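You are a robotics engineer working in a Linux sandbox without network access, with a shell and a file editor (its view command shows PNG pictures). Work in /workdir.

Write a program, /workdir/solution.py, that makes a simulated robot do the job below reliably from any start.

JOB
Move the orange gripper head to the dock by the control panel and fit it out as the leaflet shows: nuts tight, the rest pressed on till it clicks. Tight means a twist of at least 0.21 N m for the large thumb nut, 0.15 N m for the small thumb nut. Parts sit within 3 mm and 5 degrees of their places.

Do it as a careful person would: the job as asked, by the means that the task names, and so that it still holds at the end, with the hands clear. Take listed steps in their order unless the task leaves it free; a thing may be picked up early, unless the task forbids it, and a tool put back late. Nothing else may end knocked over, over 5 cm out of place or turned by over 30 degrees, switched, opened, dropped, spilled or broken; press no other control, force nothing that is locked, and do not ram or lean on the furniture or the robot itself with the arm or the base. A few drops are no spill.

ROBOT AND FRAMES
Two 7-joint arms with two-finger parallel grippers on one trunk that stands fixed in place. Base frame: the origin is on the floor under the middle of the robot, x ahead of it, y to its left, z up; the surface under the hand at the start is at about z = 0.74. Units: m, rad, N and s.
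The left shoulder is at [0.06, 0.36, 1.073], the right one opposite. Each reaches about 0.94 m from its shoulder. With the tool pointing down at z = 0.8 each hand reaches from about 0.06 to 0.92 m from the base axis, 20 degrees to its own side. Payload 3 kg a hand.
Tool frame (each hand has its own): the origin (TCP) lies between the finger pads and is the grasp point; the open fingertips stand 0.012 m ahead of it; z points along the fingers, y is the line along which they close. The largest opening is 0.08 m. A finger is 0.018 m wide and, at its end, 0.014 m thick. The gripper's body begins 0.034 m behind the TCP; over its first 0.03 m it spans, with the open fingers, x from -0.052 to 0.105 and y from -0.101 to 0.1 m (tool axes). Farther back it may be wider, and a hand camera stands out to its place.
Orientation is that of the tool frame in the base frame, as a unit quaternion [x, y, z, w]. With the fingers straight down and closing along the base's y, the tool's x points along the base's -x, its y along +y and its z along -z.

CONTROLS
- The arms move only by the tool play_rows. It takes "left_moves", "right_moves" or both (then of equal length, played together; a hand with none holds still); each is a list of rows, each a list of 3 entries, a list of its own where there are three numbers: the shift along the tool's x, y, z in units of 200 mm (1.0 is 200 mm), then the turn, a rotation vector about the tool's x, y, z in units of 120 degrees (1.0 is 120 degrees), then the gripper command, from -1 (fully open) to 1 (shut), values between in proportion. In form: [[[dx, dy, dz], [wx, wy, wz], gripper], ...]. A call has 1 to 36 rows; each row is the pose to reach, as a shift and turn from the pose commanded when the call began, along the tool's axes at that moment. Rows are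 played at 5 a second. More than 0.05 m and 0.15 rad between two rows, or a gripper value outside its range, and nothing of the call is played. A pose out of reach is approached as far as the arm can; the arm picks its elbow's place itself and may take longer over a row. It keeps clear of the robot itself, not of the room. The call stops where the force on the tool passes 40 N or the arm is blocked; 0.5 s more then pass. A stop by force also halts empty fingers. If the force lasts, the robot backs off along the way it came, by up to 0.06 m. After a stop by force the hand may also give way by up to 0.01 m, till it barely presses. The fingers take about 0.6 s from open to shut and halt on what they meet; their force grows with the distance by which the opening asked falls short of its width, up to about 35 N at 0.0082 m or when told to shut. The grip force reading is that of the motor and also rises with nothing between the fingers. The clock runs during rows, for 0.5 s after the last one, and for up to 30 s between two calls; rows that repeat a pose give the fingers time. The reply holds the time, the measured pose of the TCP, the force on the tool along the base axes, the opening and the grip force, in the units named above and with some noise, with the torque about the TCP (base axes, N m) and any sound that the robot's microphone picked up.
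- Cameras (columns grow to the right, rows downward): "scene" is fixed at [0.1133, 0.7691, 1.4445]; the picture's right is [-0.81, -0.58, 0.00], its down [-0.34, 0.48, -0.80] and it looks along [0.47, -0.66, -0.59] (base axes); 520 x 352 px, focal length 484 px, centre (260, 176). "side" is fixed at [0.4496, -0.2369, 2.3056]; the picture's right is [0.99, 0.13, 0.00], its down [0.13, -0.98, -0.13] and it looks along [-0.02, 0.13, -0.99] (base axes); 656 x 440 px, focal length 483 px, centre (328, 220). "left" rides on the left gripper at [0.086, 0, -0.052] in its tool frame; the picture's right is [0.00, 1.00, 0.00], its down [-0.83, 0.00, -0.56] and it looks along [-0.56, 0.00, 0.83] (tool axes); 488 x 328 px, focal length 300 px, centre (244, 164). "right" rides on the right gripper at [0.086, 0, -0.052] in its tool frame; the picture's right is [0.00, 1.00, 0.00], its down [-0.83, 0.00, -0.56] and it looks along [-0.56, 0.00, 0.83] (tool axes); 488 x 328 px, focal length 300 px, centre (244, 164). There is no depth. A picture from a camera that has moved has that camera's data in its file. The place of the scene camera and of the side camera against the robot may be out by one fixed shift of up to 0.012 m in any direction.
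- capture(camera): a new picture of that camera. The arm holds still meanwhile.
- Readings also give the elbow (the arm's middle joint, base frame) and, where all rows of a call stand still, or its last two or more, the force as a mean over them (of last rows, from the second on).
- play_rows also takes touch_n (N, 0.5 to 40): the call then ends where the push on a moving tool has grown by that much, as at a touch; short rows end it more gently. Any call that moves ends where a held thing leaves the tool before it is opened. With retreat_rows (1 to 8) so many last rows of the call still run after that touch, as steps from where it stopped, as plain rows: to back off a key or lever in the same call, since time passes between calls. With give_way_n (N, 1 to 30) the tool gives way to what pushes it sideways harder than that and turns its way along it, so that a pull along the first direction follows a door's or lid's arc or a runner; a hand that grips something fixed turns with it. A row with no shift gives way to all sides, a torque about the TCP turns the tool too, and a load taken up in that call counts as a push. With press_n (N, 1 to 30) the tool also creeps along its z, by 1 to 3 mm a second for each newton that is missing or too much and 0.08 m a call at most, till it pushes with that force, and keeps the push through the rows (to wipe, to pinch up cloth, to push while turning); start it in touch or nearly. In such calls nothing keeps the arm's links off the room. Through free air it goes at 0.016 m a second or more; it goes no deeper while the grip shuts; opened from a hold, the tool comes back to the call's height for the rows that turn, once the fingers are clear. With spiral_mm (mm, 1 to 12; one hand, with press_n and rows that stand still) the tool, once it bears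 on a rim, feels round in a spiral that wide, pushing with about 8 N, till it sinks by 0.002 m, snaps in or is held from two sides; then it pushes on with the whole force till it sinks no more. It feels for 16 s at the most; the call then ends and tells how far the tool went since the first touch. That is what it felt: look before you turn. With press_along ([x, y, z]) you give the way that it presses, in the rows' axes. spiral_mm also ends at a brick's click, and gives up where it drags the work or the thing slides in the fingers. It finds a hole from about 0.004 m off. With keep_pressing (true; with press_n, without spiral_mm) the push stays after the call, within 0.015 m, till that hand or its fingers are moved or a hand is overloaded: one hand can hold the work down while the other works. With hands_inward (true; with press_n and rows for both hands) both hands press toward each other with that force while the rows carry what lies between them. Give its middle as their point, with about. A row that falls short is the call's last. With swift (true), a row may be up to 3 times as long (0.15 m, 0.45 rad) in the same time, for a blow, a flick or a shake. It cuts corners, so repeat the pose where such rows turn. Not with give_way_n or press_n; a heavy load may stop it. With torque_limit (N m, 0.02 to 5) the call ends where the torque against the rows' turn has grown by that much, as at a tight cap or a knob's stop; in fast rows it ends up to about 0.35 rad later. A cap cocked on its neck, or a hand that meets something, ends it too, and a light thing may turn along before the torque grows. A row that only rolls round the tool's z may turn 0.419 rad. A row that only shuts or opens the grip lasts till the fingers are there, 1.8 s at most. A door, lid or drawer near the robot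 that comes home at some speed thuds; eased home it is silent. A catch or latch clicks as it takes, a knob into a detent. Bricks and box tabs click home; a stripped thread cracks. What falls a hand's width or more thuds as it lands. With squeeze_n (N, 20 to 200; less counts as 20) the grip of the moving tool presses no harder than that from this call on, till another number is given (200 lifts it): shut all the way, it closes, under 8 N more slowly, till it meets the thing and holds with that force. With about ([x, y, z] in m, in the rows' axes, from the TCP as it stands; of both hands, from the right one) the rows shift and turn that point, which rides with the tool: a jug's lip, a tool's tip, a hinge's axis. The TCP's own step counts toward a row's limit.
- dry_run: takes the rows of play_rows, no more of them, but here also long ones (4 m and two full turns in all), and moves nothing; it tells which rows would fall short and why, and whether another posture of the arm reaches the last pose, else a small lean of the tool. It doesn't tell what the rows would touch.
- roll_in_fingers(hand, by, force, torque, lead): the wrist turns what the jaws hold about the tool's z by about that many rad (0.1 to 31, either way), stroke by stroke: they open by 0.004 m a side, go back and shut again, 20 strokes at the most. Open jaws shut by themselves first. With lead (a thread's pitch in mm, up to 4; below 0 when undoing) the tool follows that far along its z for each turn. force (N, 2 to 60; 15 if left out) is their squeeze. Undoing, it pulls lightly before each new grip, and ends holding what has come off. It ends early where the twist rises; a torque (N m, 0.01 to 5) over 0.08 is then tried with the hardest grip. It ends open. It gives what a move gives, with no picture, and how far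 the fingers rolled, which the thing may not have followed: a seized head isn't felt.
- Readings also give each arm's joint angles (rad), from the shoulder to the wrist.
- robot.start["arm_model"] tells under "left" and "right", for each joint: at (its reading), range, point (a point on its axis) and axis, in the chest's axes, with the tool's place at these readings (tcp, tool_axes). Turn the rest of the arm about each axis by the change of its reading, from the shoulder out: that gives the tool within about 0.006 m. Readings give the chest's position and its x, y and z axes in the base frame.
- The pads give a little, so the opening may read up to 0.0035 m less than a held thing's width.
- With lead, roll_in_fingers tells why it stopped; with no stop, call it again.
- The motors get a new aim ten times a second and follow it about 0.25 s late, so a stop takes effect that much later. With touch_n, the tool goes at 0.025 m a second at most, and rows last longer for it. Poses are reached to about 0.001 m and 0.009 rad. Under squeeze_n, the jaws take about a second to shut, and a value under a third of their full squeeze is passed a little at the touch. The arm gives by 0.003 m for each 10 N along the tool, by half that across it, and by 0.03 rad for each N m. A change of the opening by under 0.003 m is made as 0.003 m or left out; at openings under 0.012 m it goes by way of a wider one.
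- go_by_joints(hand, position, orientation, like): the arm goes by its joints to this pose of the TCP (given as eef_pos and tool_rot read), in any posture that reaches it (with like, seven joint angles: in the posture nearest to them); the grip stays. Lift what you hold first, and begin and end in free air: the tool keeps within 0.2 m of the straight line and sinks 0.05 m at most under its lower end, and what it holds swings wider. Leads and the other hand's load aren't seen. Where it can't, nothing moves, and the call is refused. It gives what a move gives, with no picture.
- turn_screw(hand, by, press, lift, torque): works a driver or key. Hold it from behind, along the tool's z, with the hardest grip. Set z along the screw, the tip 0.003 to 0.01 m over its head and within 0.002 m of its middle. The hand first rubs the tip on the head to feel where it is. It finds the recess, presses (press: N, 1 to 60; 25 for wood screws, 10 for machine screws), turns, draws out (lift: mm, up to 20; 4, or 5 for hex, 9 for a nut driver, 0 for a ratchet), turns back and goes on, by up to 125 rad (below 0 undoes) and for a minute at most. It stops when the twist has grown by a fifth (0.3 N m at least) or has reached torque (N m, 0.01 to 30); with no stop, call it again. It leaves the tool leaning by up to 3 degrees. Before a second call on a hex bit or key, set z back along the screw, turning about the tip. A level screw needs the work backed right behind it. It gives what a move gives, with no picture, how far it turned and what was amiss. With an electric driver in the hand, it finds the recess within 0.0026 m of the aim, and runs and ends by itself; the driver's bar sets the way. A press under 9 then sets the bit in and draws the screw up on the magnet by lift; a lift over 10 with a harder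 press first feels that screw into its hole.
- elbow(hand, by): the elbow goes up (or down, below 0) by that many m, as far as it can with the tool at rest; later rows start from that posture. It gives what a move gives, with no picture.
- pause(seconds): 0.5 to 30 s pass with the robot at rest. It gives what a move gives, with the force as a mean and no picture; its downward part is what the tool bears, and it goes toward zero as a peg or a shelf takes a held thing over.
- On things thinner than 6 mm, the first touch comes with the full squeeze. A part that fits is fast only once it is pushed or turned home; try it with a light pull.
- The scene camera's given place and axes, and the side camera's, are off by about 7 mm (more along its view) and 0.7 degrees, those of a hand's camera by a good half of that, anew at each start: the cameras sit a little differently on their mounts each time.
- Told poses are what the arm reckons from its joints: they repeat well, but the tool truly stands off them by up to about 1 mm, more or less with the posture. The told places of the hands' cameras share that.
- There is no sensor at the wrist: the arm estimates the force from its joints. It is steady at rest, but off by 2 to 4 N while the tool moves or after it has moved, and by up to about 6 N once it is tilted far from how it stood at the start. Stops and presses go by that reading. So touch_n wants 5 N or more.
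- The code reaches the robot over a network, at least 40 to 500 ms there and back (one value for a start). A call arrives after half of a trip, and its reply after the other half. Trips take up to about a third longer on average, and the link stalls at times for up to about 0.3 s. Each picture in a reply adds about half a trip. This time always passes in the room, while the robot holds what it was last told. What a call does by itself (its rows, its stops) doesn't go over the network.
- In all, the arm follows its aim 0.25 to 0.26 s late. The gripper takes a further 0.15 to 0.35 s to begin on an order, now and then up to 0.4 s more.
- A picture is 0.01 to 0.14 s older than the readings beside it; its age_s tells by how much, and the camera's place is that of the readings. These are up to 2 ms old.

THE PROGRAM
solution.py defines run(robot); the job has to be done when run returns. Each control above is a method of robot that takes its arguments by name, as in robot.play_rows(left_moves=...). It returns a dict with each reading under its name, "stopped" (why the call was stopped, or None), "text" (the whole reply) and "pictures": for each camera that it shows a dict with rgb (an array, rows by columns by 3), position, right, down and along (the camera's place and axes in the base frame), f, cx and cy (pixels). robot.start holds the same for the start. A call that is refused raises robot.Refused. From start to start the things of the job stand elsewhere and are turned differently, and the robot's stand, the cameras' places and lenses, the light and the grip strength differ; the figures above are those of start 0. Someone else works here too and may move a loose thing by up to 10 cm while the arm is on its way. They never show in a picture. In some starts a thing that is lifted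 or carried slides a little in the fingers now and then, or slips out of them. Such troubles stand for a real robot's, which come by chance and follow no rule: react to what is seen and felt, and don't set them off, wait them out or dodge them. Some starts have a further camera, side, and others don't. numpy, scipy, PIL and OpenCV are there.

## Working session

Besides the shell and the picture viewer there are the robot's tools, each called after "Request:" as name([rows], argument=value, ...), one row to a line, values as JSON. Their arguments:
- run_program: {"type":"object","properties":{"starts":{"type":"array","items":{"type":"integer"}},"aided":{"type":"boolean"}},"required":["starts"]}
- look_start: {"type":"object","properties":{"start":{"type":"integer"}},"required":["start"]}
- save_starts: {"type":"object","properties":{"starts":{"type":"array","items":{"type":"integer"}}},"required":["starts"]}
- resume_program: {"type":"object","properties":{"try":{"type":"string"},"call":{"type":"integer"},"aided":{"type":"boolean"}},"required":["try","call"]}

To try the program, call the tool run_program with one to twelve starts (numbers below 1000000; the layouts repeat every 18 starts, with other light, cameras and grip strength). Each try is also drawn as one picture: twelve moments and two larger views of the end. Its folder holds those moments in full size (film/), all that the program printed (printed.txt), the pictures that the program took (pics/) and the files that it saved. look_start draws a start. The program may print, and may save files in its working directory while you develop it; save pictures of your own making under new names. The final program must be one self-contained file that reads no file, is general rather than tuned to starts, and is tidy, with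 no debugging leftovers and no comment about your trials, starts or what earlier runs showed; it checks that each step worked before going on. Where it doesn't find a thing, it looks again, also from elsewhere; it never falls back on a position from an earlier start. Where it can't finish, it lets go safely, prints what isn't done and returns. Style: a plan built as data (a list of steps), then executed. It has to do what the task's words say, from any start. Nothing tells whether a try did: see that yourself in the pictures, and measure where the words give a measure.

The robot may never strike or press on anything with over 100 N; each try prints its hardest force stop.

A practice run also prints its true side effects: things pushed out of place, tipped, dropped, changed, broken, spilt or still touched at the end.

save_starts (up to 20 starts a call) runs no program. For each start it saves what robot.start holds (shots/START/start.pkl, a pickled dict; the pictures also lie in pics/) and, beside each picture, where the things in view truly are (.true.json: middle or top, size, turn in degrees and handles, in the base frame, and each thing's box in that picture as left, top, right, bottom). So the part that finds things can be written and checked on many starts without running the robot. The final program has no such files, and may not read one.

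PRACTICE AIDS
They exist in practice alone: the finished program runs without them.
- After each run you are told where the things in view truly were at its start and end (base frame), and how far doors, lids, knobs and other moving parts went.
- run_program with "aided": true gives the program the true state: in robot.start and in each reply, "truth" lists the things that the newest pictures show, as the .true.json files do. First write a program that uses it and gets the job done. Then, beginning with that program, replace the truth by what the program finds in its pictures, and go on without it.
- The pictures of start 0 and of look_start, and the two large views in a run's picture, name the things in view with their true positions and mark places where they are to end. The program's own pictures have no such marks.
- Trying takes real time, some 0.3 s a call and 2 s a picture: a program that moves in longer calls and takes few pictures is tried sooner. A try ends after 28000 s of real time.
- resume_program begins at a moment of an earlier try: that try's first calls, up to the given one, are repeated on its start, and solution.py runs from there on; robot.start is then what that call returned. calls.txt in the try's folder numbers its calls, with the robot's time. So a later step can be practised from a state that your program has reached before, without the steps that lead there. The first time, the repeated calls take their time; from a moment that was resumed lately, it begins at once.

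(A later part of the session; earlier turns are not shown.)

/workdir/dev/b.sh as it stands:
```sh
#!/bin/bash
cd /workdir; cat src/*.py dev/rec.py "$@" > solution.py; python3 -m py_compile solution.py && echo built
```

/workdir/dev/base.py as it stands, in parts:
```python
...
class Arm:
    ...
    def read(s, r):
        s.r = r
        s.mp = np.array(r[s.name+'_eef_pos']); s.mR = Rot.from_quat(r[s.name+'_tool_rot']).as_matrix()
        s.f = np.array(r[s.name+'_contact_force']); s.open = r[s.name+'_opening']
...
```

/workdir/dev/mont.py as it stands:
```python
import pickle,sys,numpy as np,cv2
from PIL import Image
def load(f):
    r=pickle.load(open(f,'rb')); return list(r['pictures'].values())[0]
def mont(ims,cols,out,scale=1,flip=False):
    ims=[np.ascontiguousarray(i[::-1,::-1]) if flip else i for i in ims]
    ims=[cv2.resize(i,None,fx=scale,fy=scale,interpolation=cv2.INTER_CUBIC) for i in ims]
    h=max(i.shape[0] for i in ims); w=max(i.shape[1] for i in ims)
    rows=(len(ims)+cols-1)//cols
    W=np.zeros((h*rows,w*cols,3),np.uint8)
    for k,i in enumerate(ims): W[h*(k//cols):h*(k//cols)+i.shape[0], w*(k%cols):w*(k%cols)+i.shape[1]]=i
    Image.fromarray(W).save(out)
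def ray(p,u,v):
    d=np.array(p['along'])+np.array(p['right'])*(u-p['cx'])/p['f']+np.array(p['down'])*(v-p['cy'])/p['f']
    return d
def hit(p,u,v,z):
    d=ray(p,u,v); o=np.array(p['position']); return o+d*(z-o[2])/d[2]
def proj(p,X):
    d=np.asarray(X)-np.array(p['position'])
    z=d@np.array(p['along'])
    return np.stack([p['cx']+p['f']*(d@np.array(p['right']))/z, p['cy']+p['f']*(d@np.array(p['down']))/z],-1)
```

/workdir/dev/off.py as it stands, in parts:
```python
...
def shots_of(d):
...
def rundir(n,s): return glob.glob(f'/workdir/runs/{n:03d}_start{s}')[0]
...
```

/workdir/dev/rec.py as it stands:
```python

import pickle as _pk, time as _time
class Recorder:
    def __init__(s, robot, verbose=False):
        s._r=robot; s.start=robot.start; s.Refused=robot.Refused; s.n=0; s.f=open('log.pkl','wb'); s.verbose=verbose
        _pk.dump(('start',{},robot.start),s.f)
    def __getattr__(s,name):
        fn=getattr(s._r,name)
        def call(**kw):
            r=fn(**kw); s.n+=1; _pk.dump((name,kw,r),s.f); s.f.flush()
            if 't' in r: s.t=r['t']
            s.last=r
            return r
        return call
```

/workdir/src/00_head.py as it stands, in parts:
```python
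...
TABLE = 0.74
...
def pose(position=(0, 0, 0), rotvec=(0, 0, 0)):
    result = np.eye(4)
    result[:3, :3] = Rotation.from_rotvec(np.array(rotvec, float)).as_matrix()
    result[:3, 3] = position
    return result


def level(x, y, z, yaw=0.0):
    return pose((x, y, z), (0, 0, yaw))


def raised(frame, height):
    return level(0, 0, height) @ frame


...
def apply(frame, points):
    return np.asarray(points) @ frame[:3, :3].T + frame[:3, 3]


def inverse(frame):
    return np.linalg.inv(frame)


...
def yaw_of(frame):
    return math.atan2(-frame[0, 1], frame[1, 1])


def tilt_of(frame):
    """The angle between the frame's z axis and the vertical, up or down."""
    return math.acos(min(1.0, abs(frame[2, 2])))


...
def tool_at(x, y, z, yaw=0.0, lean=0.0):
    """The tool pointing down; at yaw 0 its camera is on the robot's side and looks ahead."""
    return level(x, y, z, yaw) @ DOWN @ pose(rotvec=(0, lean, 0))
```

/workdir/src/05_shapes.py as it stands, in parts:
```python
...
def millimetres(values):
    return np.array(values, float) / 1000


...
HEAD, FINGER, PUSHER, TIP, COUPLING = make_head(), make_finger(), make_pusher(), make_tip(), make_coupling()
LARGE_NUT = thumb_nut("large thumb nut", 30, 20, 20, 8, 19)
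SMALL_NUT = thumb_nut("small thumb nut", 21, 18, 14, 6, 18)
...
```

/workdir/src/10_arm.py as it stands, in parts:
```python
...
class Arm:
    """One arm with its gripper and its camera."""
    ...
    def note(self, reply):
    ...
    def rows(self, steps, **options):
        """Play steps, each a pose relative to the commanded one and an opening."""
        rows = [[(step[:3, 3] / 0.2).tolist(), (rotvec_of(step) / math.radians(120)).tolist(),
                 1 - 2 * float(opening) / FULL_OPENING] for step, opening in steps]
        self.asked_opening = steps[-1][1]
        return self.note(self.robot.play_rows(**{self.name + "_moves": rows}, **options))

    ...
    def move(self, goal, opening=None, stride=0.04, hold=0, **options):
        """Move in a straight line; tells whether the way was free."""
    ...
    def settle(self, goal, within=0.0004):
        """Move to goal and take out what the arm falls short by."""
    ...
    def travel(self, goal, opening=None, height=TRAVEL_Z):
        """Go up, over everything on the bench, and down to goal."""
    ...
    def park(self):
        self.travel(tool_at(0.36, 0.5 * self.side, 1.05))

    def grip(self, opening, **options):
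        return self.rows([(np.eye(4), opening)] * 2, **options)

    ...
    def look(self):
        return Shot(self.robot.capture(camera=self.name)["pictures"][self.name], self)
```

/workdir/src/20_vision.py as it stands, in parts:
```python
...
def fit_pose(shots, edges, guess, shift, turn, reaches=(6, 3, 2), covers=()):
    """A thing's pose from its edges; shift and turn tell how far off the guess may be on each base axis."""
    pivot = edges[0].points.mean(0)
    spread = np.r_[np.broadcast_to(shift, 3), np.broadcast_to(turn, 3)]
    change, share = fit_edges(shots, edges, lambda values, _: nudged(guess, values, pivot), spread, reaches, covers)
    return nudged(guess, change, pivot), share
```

View /workdir/tmp/a.png

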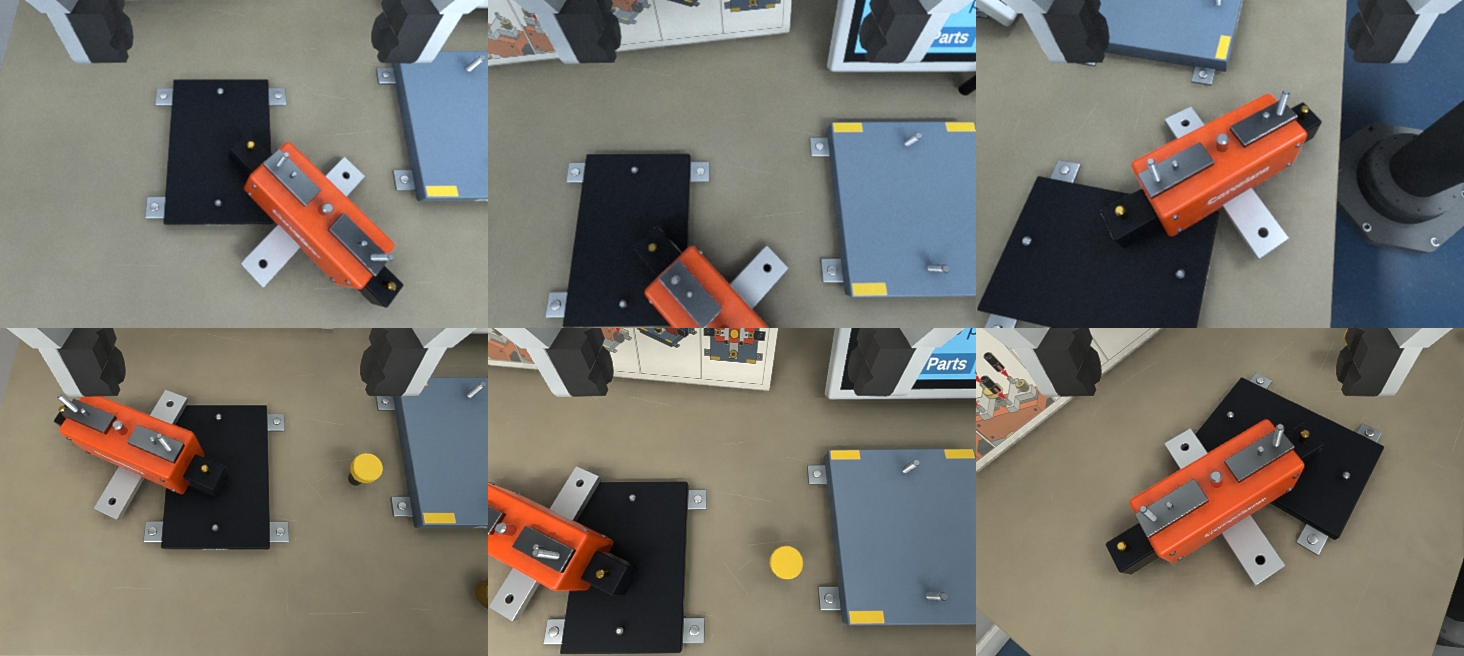

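```bash
cd /workdir && cat > dev/x.py <<'E'
def brief(r,n):
    keep=[l for l in r['text'].split('\n') if not l.startswith(('left_','right_','chest','t:','left joints','right joints'))]
    return f"t={r.get('t')} pos={r.get(n+'_eef_pos')} F={r.get(n+'_contact_force')} T={r.get(n+'_torque')} open={r.get(n+'_opening')} {keep}"
def say(a,tag=''): print(tag,brief(a.reply,a.name))
def setup4(robot):
    L,R=Arm(robot,'left'),Arm(robot,'right')
    R.mount=pose(millimetres([-0.4,-1.4,2.6]),millimetres([-3.7,10.8,-5.])); R.dock=level(0.5801,0.0405,0.76,0.0097)
    L.mount=pose(millimetres([-4.8,2.,-1.8]),millimetres([2.9,-4.3,5.9])); L.dock=level(0.5798,0.0408,0.7605,0)
    return L,R
def refit(s,kind,guess,shift=0.004,turn=0.001,reaches=(12,6,3,2)):
    return fit_pose([s],kind.edges,guess,shift,turn,reaches)
def fetch(a,kind,x,y,yaw=0,part_yaw=0,squeeze=200):
    part=level(x,y,TABLE,part_yaw)
    g=tool_at(*apply(part,kind.grip_point),yaw)
    a.travel(raised(g,0.07),opening=kind.width+0.025)
    s=a.look()
    part,share=refit(s,kind,part,(0.004,0.004,0.0005),(1e-4,1e-4,1e-4 if kind.round else 0.05))
    print(kind.name,'at',part[:3,3].round(4),round(share,2))
    g=tool_at(*apply(part,kind.grip_point),yaw)
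    a.settle(g); a.look()
    a.grip(0,squeeze_n=squeeze); held=inverse(a.pose)@part
    a.move(raised(a.pose,0.05)); say(a,'lifted')
    s=a.look()
    fr,share=refit(s,kind,s.tool@held,0.002,0.02,(8,4,2,2))
    held2=inverse(s.tool)@fr
    print('held',(held[:3,3]*1e3).round(1),(held2[:3,3]*1e3).round(1),round(tilt_of(held2),3),round(share,2))
    return held2
E
cat > dev/e6.py <<'E'
def run(robot):
    robot=Recorder(robot)
    L,R=setup4(robot)
    a=L
    held=fetch(a,LARGE_NUT,0.412,-0.156)
    stud=apply(a.dock,(-0.068,0,0.021))
    g=tool_at(0,0,0,0.45); g[:3,3]=stud-apply(g,held[:3,3])
    a.travel(raised(g,0.03)); a.look()
    a.settle(raised(g,0.004)); a.look()
    a.move(raised(g,-0.012),stride=0.002,touch_n=6); say(a,'touch')
    print('depth',(a.pose@held)[2,3]-a.dock[2,3]); a.look()
    print('call',robot.n)
    a.rows([(np.eye(4),0)]*3,press_n=6); say(a,'press')
    print('depth',(a.pose@held)[2,3]-a.dock[2,3])
    for k in range(6):
        y0=yaw_of(a.pose)
        a.note(robot.roll_in_fingers(hand=a.name,by=0.9,force=15,torque=0.05,lead=1.25)); say(a,'roll')
        print('yaw',y0,yaw_of(a.pose),'depth',(a.pose@held)[2,3]-a.dock[2,3])
        if abs(yaw_of(a.pose)-0.45)>0.1:
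            a.move(tool_at(*a.pose[:3,3],0.45))
    a.look()
E
dev/b.sh dev/x.py dev/e6.py
```

```text
built
```

Request:
resume_program(try="008_start4", call=74, aided=true)

```text
start 4: the program ran to its end; ended at 176 s after 33 calls; force stops 0; side effects: gr lock0 is still touched; picture: runs/009_start4/film.png
truly, at the start (base frame, m): orange gripper head middle [0.638, 0.252, 0.792], turned 7.0 degrees; gripper finger middle [0.588, -0.271, 0.754], turned 46.0 degrees; gripper finger middle [0.6, -0.424, 0.754], turned 132.0 degrees; large thumb nut middle [0.412, -0.156, 0.75], turned -63.0 degrees; large thumb nut middle [0.388, -0.219, 0.75], turned 33.0 degrees; small thumb nut middle [0.584, -0.083, 0.749], turned 134.0 degrees; small thumb nut middle [0.505, -0.159, 0.749], turned -89.0 degrees; yellow part pusher middle [0.701, 0.078, 0.76], turned -121.0 degrees; black finger tip middle [0.422, -0.362, 0.757], turned -106.0 degrees; black finger tip middle [0.663, -0.275, 0.757], turned 110.0 degrees; black finger tip middle [0.692, -0.375, 0.757], turned 27.0 degrees; black finger tip middle [0.42, 0.043, 0.757], turned 121.0 degrees; blue air coupling middle [0.465, -0.223, 0.757], turned -146.0 degrees; blue air coupling middle [0.68, -0.111, 0.757], turned -45.0 degrees; leaflet middle [0.882, 0.383, 0.873], turned -90.0 degrees
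truly, at the end (base frame, m): orange gripper head middle [0.58, 0.039, 0.803], turned -90.0 degrees; gripper finger middle [0.588, -0.271, 0.754], turned 46.0 degrees; gripper finger middle [0.6, -0.424, 0.754], turned 132.0 degrees; large thumb nut middle [0.512, 0.04, 0.786], turned -87.0 degrees; large thumb nut middle [0.388, -0.219, 0.75], turned 33.0 degrees; small thumb nut middle [0.584, -0.083, 0.749], turned 134.0 degrees; small thumb nut middle [0.505, -0.159, 0.749], turned -89.0 degrees; yellow part pusher middle [0.701, 0.078, 0.76], turned -121.0 degrees; black finger tip middle [0.422, -0.362, 0.757], turned -106.0 degrees; black finger tip middle [0.663, -0.275, 0.757], turned 110.0 degrees; black finger tip middle [0.692, -0.375, 0.757], turned 27.0 degrees; black finger tip middle [0.42, 0.043, 0.757], turned 121.0 degrees; blue air coupling middle [0.465, -0.223, 0.757], turned -146.0 degrees; blue air coupling middle [0.68, -0.111, 0.757], turned -45.0 degrees
large thumb nut at [ 0.4129 -0.1555  0.7397] 0.89
lifted t=109.5 pos=[0.4119, -0.1556, 0.8091] F=[1.4, 0.4, -1.2] T=[0.15, 0.07, -0.26] open=0.0294 []
held [-0.4 -0.1 19.4] [-1.6 -0.  19.5] 0.004 0.78
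touch t=117.9 pos=[0.5108, 0.0405, 0.8001] F=[1.2, -0.1, 0.5] T=[0.18, -0.02, -0.07] open=0.0294 ["stopped in row 6 (left hand): the force on the tool changed by as much as was asked; the commanded pose now lies on the row's line, as far along as the tool got"]
depth 0.020078505310470618
call 19
press t=119.4 pos=[0.5111, 0.0405, 0.7998] F=[2.1, 1.0, 4.1] T=[0.22, -0.04, -0.2] open=0.0294 []
depth 0.019772341395879356
roll t=126.2 pos=[0.5111, 0.0407, 0.793] F=[-0.1, 1.7, -0.5] T=[-0.05, -0.18, -0.21] open=0.0458 ['fingers rolled: 0.908', 'strokes: 1']
yaw 0.44775064160095623 -0.4477533816529994 depth 0.012968712906589741
roll t=135.6 pos=[0.5113, 0.041, 0.7929] F=[0.3, 0.4, -0.9] T=[0.18, -0.11, 0.07] open=0.0451 ['fingers rolled: 0.908', 'strokes: 1']
yaw 0.4516545977679394 -0.45164794902908845 depth 0.012869407192798832
roll t=145.3 pos=[0.5113, 0.041, 0.793] F=[0.3, 1.3, -0.1] T=[0.19, 0.12, -0.1] open=0.0448 ['fingers rolled: 0.908', 'strokes: 1']
yaw 0.44969218807070727 -0.44775287758793614 depth 0.012979259695394152
roll t=154.8 pos=[0.5114, 0.041, 0.793] F=[0.8, 0.5, 1.2] T=[0.11, 0.06, -0.13] open=0.0456 ['fingers rolled: 0.908', 'strokes: 1']
yaw 0.4477461696274735 -0.45165149144201633 depth 0.012979262488206245
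roll t=164.2 pos=[0.5118, 0.0408, 0.7928] F=[0.4, 0.2, 0.0] T=[0.22, 0.0, -0.04] open=0.0458 ['fingers rolled: 0.908', 'strokes: 1']
yaw 0.4477471778017942 -0.4540471334712145 depth 0.012778491393921287
roll t=173.7 pos=[0.5119, 0.0408, 0.7927] F=[-0.1, 1.4, 0.2] T=[0.01, -0.27, -0.05] open=0.0451 ['fingers rolled: 0.908', 'strokes: 1']
yaw 0.44969901802658774 -0.44774927156767036 depth 0.012673120919715286
```

```bash
cd /workdir && python3 - <<'E'
exec(open('/workdir/dev/off.py').read())
arms,shots,log=shots_of(rundir(9,4))
for i,(n,kw,r) in enumerate(log):
    if i>12:
        t=[x for x in r.get('truth',[]) if x['name']=='large thumb nut' and x['centre'][1]>-.1] if isinstance(r.get('truth'),list) else [x for x in r['truth']['things'] if x['name']=='large thumb nut' and x['centre'][1]>-.1]
        print(i,n,r.get('t'),r.get('left_eef_pos'),[(x['centre'],x['yaw'],x['tilt']) for x in t])
mont([s.rgb.astype(np.uint8) for s in shots[1:7]],3,'tmp/a.png')
E
```

```text
13 play_rows 113.2 [0.5102, 0.0395, 0.9481] [([0.509, 0.039, 0.939], -37.0, 0)]
14 play_rows 114.5 [0.5104, 0.0407, 0.8318] [([0.51, 0.04, 0.823], -37.0, 0)]
15 capture None None [([0.51, 0.04, 0.822], -37.0, 0)]
16 play_rows 115.9 [0.5105, 0.0401, 0.8042] [([0.51, 0.039, 0.795], -37.0, 0)]
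17 capture None None [([0.51, 0.039, 0.795], -37.0, 0)]
18 play_rows 117.9 [0.5108, 0.0405, 0.8001] [([0.511, 0.04, 0.791], -37.0, 1)]
19 capture None None [([0.511, 0.04, 0.791], -37.0, 1)]
20 play_rows 119.4 [0.5111, 0.0405, 0.7998] [([0.511, 0.04, 0.791], -37.0, 1)]
21 roll_in_fingers 126.2 [0.5111, 0.0407, 0.793] [([0.512, 0.04, 0.785], -89.0, 0)]
22 play_rows 128.2 [0.511, 0.0406, 0.7931] [([0.512, 0.04, 0.786], -44.0, 0)]
23 roll_in_fingers 135.6 [0.5113, 0.041, 0.7929] [([0.512, 0.04, 0.785], -97.0, 0)]
24 play_rows 137.7 [0.5114, 0.0406, 0.7932] [([0.512, 0.04, 0.786], -52.0, 0)]
25 roll_in_fingers 145.3 [0.5113, 0.041, 0.793] [([0.512, 0.04, 0.785], -102.0, 0)]
26 play_rows 147.4 [0.5111, 0.0406, 0.7932] [([0.512, 0.04, 0.786], -59.0, 0)]
27 roll_in_fingers 154.8 [0.5114, 0.041, 0.793] [([0.512, 0.04, 0.785], -110.0, 0)]
28 play_rows 156.9 [0.5123, 0.0406, 0.793] [([0.512, 0.04, 0.785], -68.0, 0)]
29 roll_in_fingers 164.2 [0.5118, 0.0408, 0.7928] [([0.512, 0.04, 0.785], -120.0, 0)]
30 play_rows 166.3 [0.512, 0.0407, 0.793] [([0.512, 0.04, 0.786], -75.0, 0)]
31 roll_in_fingers 173.7 [0.5119, 0.0408, 0.7927] [([0.512, 0.04, 0.785], -127.0, 0)]
32 play_rows 175.7 [0.5121, 0.0406, 0.7928] [([0.512, 0.04, 0.786], -87.0, 0)]
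33 capture None None [([0.512, 0.04, 0.786], -87.0, 0)]
```

View /workdir/tmp/a.png

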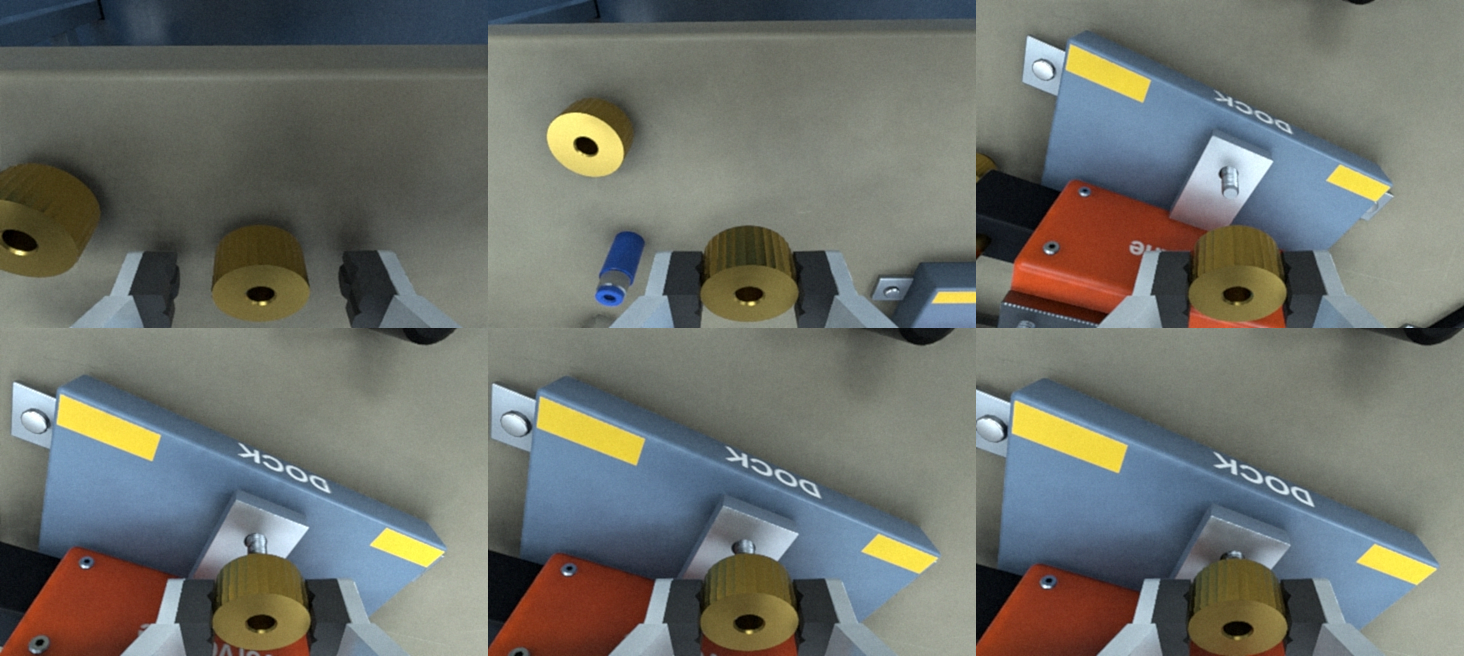

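```bash
cd /workdir && cat >> dev/x.py <<'E'
def tr(a,name,near):
    t=a.reply.get('truth',[]); t=t if isinstance(t,list) else t['things']
    return [(x['centre'],x['yaw'],x['tilt']) for x in t if x['name']==name and math.dist(x['centre'][:2],near[:2])<0.03]
E
cat > dev/e6.py <<'E'
def run(robot):
    robot=Recorder(robot)
    L,R=setup4(robot)
    a=L; a.asked_opening=0
    N=lambda: tr(a,'large thumb nut',a.pose[:3,3])
    a.rows([(np.eye(4),0)]*2,press_n=8,spiral_mm=3); say(a,'spiral'); print(N())
    print('call',robot.n)
    top=a.pose.copy()
    for k in range(30):
        steps=[]
        for j in range(2):
            z=(j*0.9)/6.283*0.00125
            steps+=[(level(0,0,z),0.026)]+[(level(0,0,z+t/6.283*.00125,t),0.026) for t in (.3,.6,.9,.9)]
            z+=0.9/6.283*.00125
            steps+=[(level(0,0,z,.9),0.038)]+[(level(0,0,z,t),0.038) for t in (.6,.3,0,0)]
        r=a.rows(steps,torque_limit=0.15)
        print(k,r['t'],r['left_eef_pos'],r['left_contact_force'],r['left_torque'][2],round(yaw_of(a.pose),2),N(),(r['stopped'] or '')[:90])
        if r['stopped']: say(a); break
E
dev/b.sh dev/x.py dev/e6.py; grep -n "" runs/009_start4/calls.txt | sed -n '90,95p'
```

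```text
built
90:90 115.9 s play_rows
91:91 116.1 s capture
92:92 117.9 s play_rows
93:93 118.1 s capture
94:94 119.4 s play_rows
95:95 126.2 s roll_in_fingers
```

Request:
resume_program(try="009_start4", call=93, aided=true)

```text
start 4: the program ran to its end; ended at 125 s after 2 calls; force stops 0; side effects: gr lock0 is still touched; picture: runs/010_start4/film.png
truly, at the start (base frame, m): orange gripper head middle [0.638, 0.252, 0.792], turned 7.0 degrees; gripper finger middle [0.588, -0.271, 0.754], turned 46.0 degrees; gripper finger middle [0.6, -0.424, 0.754], turned 132.0 degrees; large thumb nut middle [0.412, -0.156, 0.75], turned -63.0 degrees; large thumb nut middle [0.388, -0.219, 0.75], turned 33.0 degrees; small thumb nut middle [0.584, -0.083, 0.749], turned 134.0 degrees; small thumb nut middle [0.505, -0.159, 0.749], turned -89.0 degrees; yellow part pusher middle [0.701, 0.078, 0.76], turned -121.0 degrees; black finger tip middle [0.422, -0.362, 0.757], turned -106.0 degrees; black finger tip middle [0.663, -0.275, 0.757], turned 110.0 degrees; black finger tip middle [0.692, -0.375, 0.757], turned 27.0 degrees; black finger tip middle [0.42, 0.043, 0.757], turned 121.0 degrees; blue air coupling middle [0.465, -0.223, 0.757], turned -146.0 degrees; blue air coupling middle [0.68, -0.111, 0.757], turned -45.0 degrees; leaflet middle [0.882, 0.383, 0.873], turned -90.0 degrees
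truly, at the end (base frame, m): orange gripper head middle [0.58, 0.039, 0.803], turned -90.0 degrees; gripper finger middle [0.588, -0.271, 0.754], turned 46.0 degrees; gripper finger middle [0.6, -0.424, 0.754], turned 132.0 degrees; large thumb nut middle [0.512, 0.04, 0.785], turned -49.0 degrees; large thumb nut middle [0.388, -0.219, 0.75], turned 33.0 degrees; small thumb nut middle [0.584, -0.083, 0.749], turned 134.0 degrees; small thumb nut middle [0.505, -0.159, 0.749], turned -89.0 degrees; yellow part pusher middle [0.701, 0.078, 0.76], turned -121.0 degrees; black finger tip middle [0.422, -0.362, 0.757], turned -106.0 degrees; black finger tip middle [0.663, -0.275, 0.757], turned 110.0 degrees; black finger tip middle [0.692, -0.375, 0.757], turned 27.0 degrees; black finger tip middle [0.42, 0.043, 0.757], turned 121.0 degrees; blue air coupling middle [0.465, -0.223, 0.757], turned -146.0 degrees; blue air coupling middle [0.68, -0.111, 0.757], turned -45.0 degrees
spiral t=123.7 pos=[0.5121, 0.041, 0.7949] F=[-1.3, 0.4, 1.1] T=[0.12, -0.07, -0.11] open=0.0294 ['the left tool went since the first touch: [0.0009, 0.0003, -0.0048]', 'stopped in row 2 (left hand): it sank and bears again, or is held from two sides; the commanded pose is now the measured one']
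[([0.512, 0.04, 0.785], -38.0, 0)]
call 1
0 125.0 [0.5121, 0.041, 0.7948] [-0.5, 2.2, 0.7] 0.12 0.27 [([0.512, 0.04, 0.785], -49.0, 0)] stopped in row 3 (left hand): the torque grew by the amount asked; the commanded pose is n
 t=125.0 pos=[0.5121, 0.041, 0.7948] F=[-0.5, 2.2, 0.7] T=[0.04, -0.13, 0.12] open=0.0296 ['stopped in row 3 (left hand): the torque grew by the amount asked; the commanded pose is now the measured one']
```

```bash
cd /workdir && cat > dev/e6.py <<'E'
def run(robot):
    robot=Recorder(robot)
    L,R=setup4(robot)
    a=L; a.asked_opening=0
    N=lambda: tr(a,'large thumb nut',a.pose[:3,3])
    a.rows([(np.eye(4),0)]*2,press_n=8,spiral_mm=3); say(a,'spiral'); print(N())
    a.move(tool_at(*a.pose[:3,3],-0.45))
    f=open('notes.txt','w')
    for k in range(48):
        z=0.9/6.283*.00125
        steps=[(level(0,0,0),0.038)]+[(level(0,0,0,-t),0.038) for t in (.3,.6,.9,.9)]
        steps+=[(level(0,0,0,-.9),0.0255)]+[(level(0,0,z*(1-t/.9),-t),0.0255) for t in (.6,.3,0)]
        r=a.rows(steps)
        print(k,robot.n,r['t'],r['left_eef_pos'],r['left_contact_force'],r['left_torque'][2],r['left_grasp_force'],round(yaw_of(a.pose),3),N(),(r['stopped'] or '')[:90],r['text'][r['text'].find('chest axes'):].split('\n')[1:],file=f,flush=True)
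        if r['stopped']: say(a); break
E
dev/b.sh dev/x.py dev/e6.py
```

```text
built
```

Request:
resume_program(try="009_start4", call=93, aided=true)

```text
start 4: the program ran to its end; ended at 285 s after 46 calls; force stops 1, the hardest at 40 N; side effects: gr lock0 is still touched; picture: runs/011_start4/film.png
truly, at the start (base frame, m): orange gripper head middle [0.638, 0.252, 0.792], turned 7.0 degrees; gripper finger middle [0.588, -0.271, 0.754], turned 46.0 degrees; gripper finger middle [0.6, -0.424, 0.754], turned 132.0 degrees; large thumb nut middle [0.412, -0.156, 0.75], turned -63.0 degrees; large thumb nut middle [0.388, -0.219, 0.75], turned 33.0 degrees; small thumb nut middle [0.584, -0.083, 0.749], turned 134.0 degrees; small thumb nut middle [0.505, -0.159, 0.749], turned -89.0 degrees; yellow part pusher middle [0.701, 0.078, 0.76], turned -121.0 degrees; black finger tip middle [0.422, -0.362, 0.757], turned -106.0 degrees; black finger tip middle [0.663, -0.275, 0.757], turned 110.0 degrees; black finger tip middle [0.692, -0.375, 0.757], turned 27.0 degrees; black finger tip middle [0.42, 0.043, 0.757], turned 121.0 degrees; blue air coupling middle [0.465, -0.223, 0.757], turned -146.0 degrees; blue air coupling middle [0.68, -0.111, 0.757], turned -45.0 degrees; leaflet middle [0.882, 0.383, 0.873], turned -90.0 degrees
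truly, at the end (base frame, m): orange gripper head middle [0.58, 0.039, 0.803], turned -90.0 degrees; gripper finger middle [0.588, -0.271, 0.754], turned 46.0 degrees; gripper finger middle [0.6, -0.424, 0.754], turned 132.0 degrees; large thumb nut middle [0.512, 0.04, 0.778], turned -61.0 degrees; large thumb nut middle [0.388, -0.219, 0.75], turned 33.0 degrees; small thumb nut middle [0.584, -0.083, 0.749], turned 134.0 degrees; small thumb nut middle [0.505, -0.159, 0.749], turned -89.0 degrees; yellow part pusher middle [0.701, 0.078, 0.76], turned -121.0 degrees; black finger tip middle [0.422, -0.362, 0.757], turned -106.0 degrees; black finger tip middle [0.663, -0.275, 0.757], turned 110.0 degrees; black finger tip middle [0.692, -0.375, 0.757], turned 27.0 degrees; black finger tip middle [0.42, 0.043, 0.757], turned 121.0 degrees; blue air coupling middle [0.465, -0.223, 0.757], turned -146.0 degrees; blue air coupling middle [0.68, -0.111, 0.757], turned -45.0 degrees
spiral t=123.7 pos=[0.512, 0.0408, 0.7948] F=[-1.3, 0.4, 1.1] T=[0.12, -0.07, -0.11] open=0.0294 ['the left tool went since the first touch: [0.0009, 0.0003, -0.0048]', 'stopped in row 2 (left hand): it sank and bears again, or is held from two sides; the commanded pose is now the measured one']
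[([0.512, 0.04, 0.785], -38.0, 0)]
 t=285.3 pos=[0.5128, 0.0409, 0.786] F=[0.0, 2.1, 0.5] T=[0.01, 0.14, 0.18] open=0.0294 ['stops so far: 1, the hardest at 40 N', 'stopped in row 9 (left hand): the force on the tool passed its limit at 40 N (the readings are from after the stop); the commanded pose is now the measured one']
```

```bash
cd /workdir; awk 'NR<5 || NR>32' runs/011_start4/notes.txt
```

```text
0 3 129.8 [0.5126, 0.0408, 0.7943] [0.1, 0.0, -0.2] -0.04 21.1 -0.448 [([0.512, 0.04, 0.785], -141.0, 0)]  []
1 4 133.2 [0.5125, 0.0408, 0.794] [0.5, -0.4, 0.3] 0.01 20.3 -0.456 [([0.512, 0.04, 0.785], 168.0, 0)]  []
2 5 137.5 [0.5127, 0.0407, 0.7938] [0.6, 1.0, -0.1] 0.0 21.0 -0.45 [([0.512, 0.04, 0.785], 117.0, 0)]  []
3 6 141.1 [0.5126, 0.0407, 0.7939] [0.9, 1.1, 0.5] 0.02 21.4 -0.454 [([0.512, 0.04, 0.785], 65.0, 0)]  []
32 35 246.4 [0.5126, 0.0405, 0.788] [0.9, 0.8, 0.4] -0.08 21.3 -0.458 [([0.512, 0.04, 0.779], 14.0, 0)]  []
33 36 250.0 [0.512, 0.0408, 0.7878] [1.1, 1.5, 0.0] 0.06 20.7 -0.454 [([0.512, 0.04, 0.779], -38.0, 0)]  []
34 37 253.7 [0.5129, 0.0405, 0.7877] [0.8, -0.6, -0.1] -0.05 20.4 -0.45 [([0.512, 0.04, 0.779], -89.0, 0)]  []
35 38 257.4 [0.5124, 0.0407, 0.7874] [1.1, 1.4, -0.3] 0.05 21.1 -0.45 [([0.512, 0.04, 0.779], -141.0, 0)]  []
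36 39 261.2 [0.5124, 0.0407, 0.787] [1.2, 2.0, 0.3] -0.06 20.8 -0.456 [([0.512, 0.04, 0.779], 168.0, 0)]  []
37 40 264.7 [0.5125, 0.0406, 0.7869] [1.1, 1.3, -0.5] -0.09 21.0 -0.452 [([0.512, 0.04, 0.779], 117.0, 0)]  []
38 41 268.5 [0.5128, 0.0404, 0.7869] [-0.2, 3.0, 0.6] 0.02 20.5 -0.452 [([0.512, 0.04, 0.778], 65.0, 0)]  []
39 42 272.0 [0.5121, 0.0408, 0.7865] [0.4, 0.3, -0.4] -0.18 20.7 -0.456 [([0.512, 0.04, 0.778], 14.0, 0)]  []
40 43 275.2 [0.5123, 0.0409, 0.7866] [1.5, -0.3, 0.6] -0.02 20.7 -0.452 [([0.512, 0.04, 0.778], -38.0, 0)]  []
41 44 278.8 [0.5128, 0.0407, 0.7865] [-0.5, 0.3, -0.6] 0.23 20.7 -0.448 [([0.512, 0.04, 0.778], -59.0, 0)]  []
42 45 282.3 [0.5122, 0.041, 0.7861] [-0.4, 1.0, -0.3] -0.11 20.8 -0.448 [([0.512, 0.04, 0.778], -61.0, 0)]  []
43 46 285.3 [0.5128, 0.0409, 0.786] [0.0, 2.1, 0.5] 0.18 20.1 0.128 [([0.512, 0.04, 0.778], -61.0, 0)] stopped in row 9 (left hand): the force on the tool passed its limit at 40 N (the readings ['stops so far: 1, the hardest at 40 N', 'stopped in row 9 (left hand): the force on the tool passed its limit at 40 N (the readings are from after the stop); the commanded pose is now the measured one']
```

```bash
cd /workdir && cat > dev/e6.py <<'E'
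def put(a,kind,held,seat,top,yaw,force,spiral=3):
    if kind.round:
        g=tool_at(0,0,0,yaw); g[:3,3]=seat[:3,3]-apply(g,held[:3,3])
    else: g=seat@inverse(held)
    a.travel(raised(g,top+0.02)); a.look()
    a.settle(raised(g,top+0.003)); a.look()
    dep=lambda: round(((a.pose@held)[2,3]-seat[2,3])*1000,1)
    a.move(raised(g,-0.001),stride=0.003,touch_n=6); say(a,'touch'); print(dep(),tr(a,kind.name,a.pose[:3,3]))
    a.rows([(np.eye(4),0)]*2,press_n=force,spiral_mm=spiral); say(a,'spiral'); print(dep(),tr(a,kind.name,a.pose[:3,3]),robot_.n)
    a.look()
def run(robot):
    global robot_
    robot=robot_=Recorder(robot)
    L,R=setup4(robot)
    a=L
    N=lambda: tr(a,'large thumb nut',a.pose[:3,3])
    a.grip(0.04)
    for k in range(4):
        a.rows([(level(0,0,0,-t),0.04) for t in np.linspace(0,0.45-yaw_of(a.pose),4)[1:]])
        a.note(robot.roll_in_fingers(hand=a.name,by=0.9,force=15,torque=0.3,lead=1.25)); say(a,'roll'); print(N(),round(yaw_of(a.pose),2))
        a.asked_opening=0.04
    a.move(tool_at(*a.pose[:3,3],0)); a.look()
    L.park(); a=R
    head=level(0.5801,0.0400,0.76,math.pi/2)
    held=fetch(a,FINGER,0.588,-0.271,yaw=math.radians(46),part_yaw=math.radians(46))
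    seat=head@level(0.044,0,0.062)
    put(a,FINGER,held,seat,0.025,0,10)
    a.grip(0.04); a.move(raised(a.pose,0.05)); a.look()
    held=fetch(a,SMALL_NUT,0.505,-0.159)
    seat=head@level(0.058,0,0.077)
    put(a,SMALL_NUT,held,seat,0.010,0.5,8)
    for k in range(4):
        a.note(robot.roll_in_fingers(hand=a.name,by=20,force=15,torque=0.22,lead=1.0)); say(a,'roll'); print(tr(a,SMALL_NUT.name,a.pose[:3,3]),round(yaw_of(a.pose),2))
        a.asked_opening=0.04
        if 'twist' in a.reply['text'] or 'torque ' in a.reply['text']: break
    a.move(raised(a.pose,0.05)); a.look()
E
dev/b.sh dev/x.py dev/e6.py
```

```text
built
```

Request:
resume_program(try="011_start4", call=135, aided=true)

```text
start 4: the program ran to its end; ended at 567 s after 65 calls; force stops 0; side effects: none; picture: runs/012_start4/film.png
truly, at the start (base frame, m): orange gripper head middle [0.638, 0.252, 0.792], turned 7.0 degrees; gripper finger middle [0.588, -0.271, 0.754], turned 46.0 degrees; gripper finger middle [0.6, -0.424, 0.754], turned 132.0 degrees; large thumb nut middle [0.412, -0.156, 0.75], turned -63.0 degrees; large thumb nut middle [0.388, -0.219, 0.75], turned 33.0 degrees; small thumb nut middle [0.584, -0.083, 0.749], turned 134.0 degrees; small thumb nut middle [0.505, -0.159, 0.749], turned -89.0 degrees; yellow part pusher middle [0.701, 0.078, 0.76], turned -121.0 degrees; black finger tip middle [0.422, -0.362, 0.757], turned -106.0 degrees; black finger tip middle [0.663, -0.275, 0.757], turned 110.0 degrees; black finger tip middle [0.692, -0.375, 0.757], turned 27.0 degrees; black finger tip middle [0.42, 0.043, 0.757], turned 121.0 degrees; blue air coupling middle [0.465, -0.223, 0.757], turned -146.0 degrees; blue air coupling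 middle [0.68, -0.111, 0.757], turned -45.0 degrees; leaflet middle [0.882, 0.383, 0.873], turned -90.0 degrees
truly, at the end (base frame, m): orange gripper head middle [0.58, 0.039, 0.803], turned -90.0 degrees; gripper finger middle [0.58, 0.084, 0.835], turned 90.0 degrees; gripper finger middle [0.6, -0.424, 0.754], turned 132.0 degrees; large thumb nut middle [0.512, 0.04, 0.778], turned -58.0 degrees; large thumb nut middle [0.388, -0.219, 0.75], turned 33.0 degrees; small thumb nut middle [0.584, -0.083, 0.749], turned 134.0 degrees; small thumb nut middle [0.58, 0.097, 0.844], turned -90.0 degrees; yellow part pusher middle [0.701, 0.078, 0.76], turned -121.0 degrees; black finger tip middle [0.422, -0.362, 0.757], turned -106.0 degrees; black finger tip middle [0.663, -0.275, 0.757], turned 110.0 degrees; black finger tip middle [0.692, -0.375, 0.757], turned 27.0 degrees; black finger tip middle [0.42, 0.043, 0.757], turned 121.0 degrees; blue air coupling middle [0.465, -0.223, 0.757], turned -146.0 degrees; blue air coupling middle [0.68, -0.111, 0.757], turned -45.0 degrees; leaflet middle [0.882, 0.383, 0.873], turned -90.0 degrees
[0.512, 0.04, 0.778], -57.0, 0)] 0.28
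roll t=316.6 pos=[0.5128, 0.0419, 0.7862] F=[0.3, 1.3, -0.1] T=[0.08, -0.16, 0.03] open=0.0458 ['fingers rolled: 0.908', 'strokes: 2']
[([0.512, 0.04, 0.778], -58.0, 0)] 0.0
roll t=325.6 pos=[0.5133, 0.0404, 0.7868] F=[0.3, 1.1, 1.1] T=[0.21, -0.01, -0.21] open=0.0458 ['fingers rolled: 0.908', 'strokes: 1']
[([0.512, 0.04, 0.778], -59.0, 0)] -0.46
gripper finger at [ 0.5883 -0.2718  0.7393] 0.88
lifted t=343.4 pos=[0.5911, -0.2677, 0.8039] F=[-0.5, 1.0, -2.7] T=[-0.38, -0.28, 0.07] open=0.0218 []
held [ 5.5 -0.6 14.8] [ 4.9 -0.2 14.6] 0.005 0.85
touch t=356.9 pos=[0.5803, 0.089, 0.8356] F=[-1.0, 0.2, -0.6] T=[-0.18, -0.07, 0.32] open=0.0218 []
-1.0 [([0.58, 0.084, 0.835], 89.0, 1)]
spiral t=366.9 pos=[0.5804, 0.089, 0.8354] F=[-1.0, 0.0, -0.7] T=[-0.3, 0.01, 0.02] open=0.0218 ['the right tool went since the first touch: [0.0001, -0.0001, -0.0001]', 'stopped in row 2 (right hand): it sank and bears again, or is held from two sides; the commanded pose is now the measured one']
-1.2 [([0.58, 0.084, 0.835], 90.0, 0)] 34
small thumb nut at [ 0.5049 -0.1592  0.7398] 0.68
lifted t=379.9 pos=[0.505, -0.1591, 0.8083] F=[-0.7, -0.2, -3.3] T=[-0.18, -0.2, 0.05] open=0.0203 []
held [ 0.2 -0.1 17.8] [-0.2 -0.2 17.5] 0.015 0.71
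touch t=392.0 pos=[0.5797, 0.0974, 0.8589] F=[0.2, 0.2, -0.1] T=[0.09, 0.04, 0.13] open=0.0202 ["stopped in row 5 (right hand): the force on the tool changed by as much as was asked; the commanded pose now lies on the row's line, as far along as the tool got"]
4.4 [([0.58, 0.097, 0.85], -61.0, 0)]
spiral t=398.1 pos=[0.5797, 0.0974, 0.859] F=[-1.3, 1.1, 0.0] T=[-0.12, -0.15, 0.13] open=0.0202 ['the right tool went since the first touch: [-0.0001, -0.0001, 0.0]', 'stopped in row 2 (right hand): it sank and bears again, or is held from two sides; the commanded pose is now the measured one']
4.5 [([0.58, 0.097, 0.85], -62.0, 0)] 59
roll t=460.8 pos=[0.5799, 0.0972, 0.8562] F=[-0.4, 0.6, -1.1] T=[-0.14, -0.25, 0.12] open=0.0325 ['fingers rolled: 17.628', 'strokes: 7']
[([0.58, 0.097, 0.847], 10.0, 0)] -1.43
roll t=521.9 pos=[0.58, 0.0976, 0.853] F=[-1.7, 1.8, -1.9] T=[-0.32, -0.23, 0.06] open=0.0325 ['fingers rolled: 15.708', 'strokes: 6']
[([0.58, 0.097, 0.845], -167.0, 0)] -1.44
roll t=565.3 pos=[0.58, 0.0977, 0.852] F=[0.5, -0.4, -1.4] T=[-0.08, 0.08, 0.04] open=0.033 ['fingers rolled: 4.992', 'strokes: 5', 'stopped: the twist at the wrist rose to the torque asked for']
[([0.58, 0.097, 0.844], -90.0, 0)] 0.71
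```

```bash
cd /workdir; head -14 runs/012_start4/printed.txt
```

```text
roll t=281.7 pos=[0.5121, 0.0408, 0.7865] F=[0.6, 1.9, 0.5] T=[-0.03, -0.14, -0.03] open=0.045 ['fingers rolled: 0.908', 'strokes: 1']
[([0.512, 0.04, 0.778], -39.0, 0)] -0.45
roll t=298.7 pos=[0.512, 0.0408, 0.7864] F=[0.0, 2.2, 0.1] T=[-0.03, -0.1, -0.06] open=0.0461 ['fingers rolled: 0.716', 'strokes: 2', 'stopped: the twist at the wrist rose to the torque asked for']
[([0.512, 0.04, 0.778], -57.0, 0)] 0.28
roll t=316.6 pos=[0.5128, 0.0419, 0.7862] F=[0.3, 1.3, -0.1] T=[0.08, -0.16, 0.03] open=0.0458 ['fingers rolled: 0.908', 'strokes: 2']
[([0.512, 0.04, 0.778], -58.0, 0)] 0.0
roll t=325.6 pos=[0.5133, 0.0404, 0.7868] F=[0.3, 1.1, 1.1] T=[0.21, -0.01, -0.21] open=0.0458 ['fingers rolled: 0.908', 'strokes: 1']
[([0.512, 0.04, 0.778], -59.0, 0)] -0.46
gripper finger at [ 0.5883 -0.2718  0.7393] 0.88
lifted t=343.4 pos=[0.5911, -0.2677, 0.8039] F=[-0.5, 1.0, -2.7] T=[-0.38, -0.28, 0.07] open=0.0218 []
held [ 5.5 -0.6 14.8] [ 4.9 -0.2 14.6] 0.005 0.85
touch t=356.9 pos=[0.5803, 0.089, 0.8356] F=[-1.0, 0.2, -0.6] T=[-0.18, -0.07, 0.32] open=0.0218 []
-1.0 [([0.58, 0.084, 0.835], 89.0, 1)]
spiral t=366.9 pos=[0.5804, 0.089, 0.8354] F=[-1.0, 0.0, -0.7] T=[-0.3, 0.01, 0.02] open=0.0218 ['the right tool went since the first touch: [0.0001, -0.0001, -0.0001]', 'stopped in row 2 (right hand): it sank and bears again, or is held from two sides; the commanded pose is now the measured one']
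```

```bash
cd /workdir && cat >> dev/x.py <<'E'
def put(robot,a,kind,held,seat,top,yaw,force,spiral=3):
    if kind.round:
        g=tool_at(0,0,0,yaw); g[:3,3]=seat[:3,3]-apply(g,held[:3,3])
    else: g=seat@inverse(held)
    a.travel(raised(g,top+0.003)); a.look()
    a.settle(raised(g,top+0.003))
    dep=lambda: round(((a.pose@held)[2,3]-seat[2,3])*1000,1)
    a.move(raised(g,-0.001),stride=0.003,touch_n=6); say(a,'touch'); print(dep(),tr(a,kind.name,a.pose[:3,3]))
    if force:
        a.rows([(np.eye(4),0)]*2,press_n=force,spiral_mm=spiral); say(a,'spiral'); print(dep(),tr(a,kind.name,a.pose[:3,3]),robot.n)
    a.look()
def curve(robot,a,name,n,step):
    a.grip(0,squeeze_n=200)
    for k in range(n):
        a.rows([(level(0,0,0,step),0)]); T=[a.reply[a.name+'_torque'][2]]
        for j in range(3): T.append(a.note(robot.pause(seconds=0.5))[a.name+'_torque'][2])
        print(round(math.degrees(yaw_of(a.pose)),1),tr(a,name,a.pose[:3,3])[0][1],round(np.mean(T),2),T,brief(a.reply,a.name).split('open=')[1])
E
cat > dev/e6.py <<'E'
def run(robot):
    robot=Recorder(robot)
    L,R=setup4(robot)
    a=L
    a.grip(0.04)
    a.rows([(level(0,0,0,-t),0.04) for t in (.3,.6,.9)])
    a.grip(0); a.rows([(level(0,0,0,t),0) for t in (.3,.6,.8)]); a.grip(0.04); a.rows([(level(0,0,0,-t),0.04) for t in (.3,.6)])
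    curve(robot,a,'large thumb nut',18,math.radians(2.5))
    a.grip(0.04); a.move(tool_at(*a.pose[:3,3],0))
    head=level(0.5801,0.0400,0.76,math.pi/2)
    held=fetch(a,PUSHER,0.701,0.078)
    put(robot,a,PUSHER,held,head@level(0,0,0.056),0.012,0,26)
    a.grip(0.05); a.move(raised(a.pose,0.05)); a.look()
    L.park(); a=R
    held=fetch(a,COUPLING,0.465,-0.223)
    put(robot,a,COUPLING,held,head@level(-0.093,0,0.030),0.013,1.57,26)
    a.grip(0.04); a.move(raised(a.pose,0.05)); a.look()
    held=fetch(a,FINGER,0.588,-0.271,yaw=math.radians(46),part_yaw=math.radians(46))
    put(robot,a,FINGER,held,head@level(0.044,0,0.062),0.025,0,0)
    a.grip(0.04); a.move(raised(a.pose,0.05))
    held=fetch(a,TIP,0.422,-0.362)
    put(robot,a,TIP,held,head@level(0.027,0.030,0.077),0.013,0,26)
    a.grip(0.03); a.move(raised(a.pose,0.05)); a.look()
E
dev/b.sh dev/x.py dev/e6.py
```

```text
built
```

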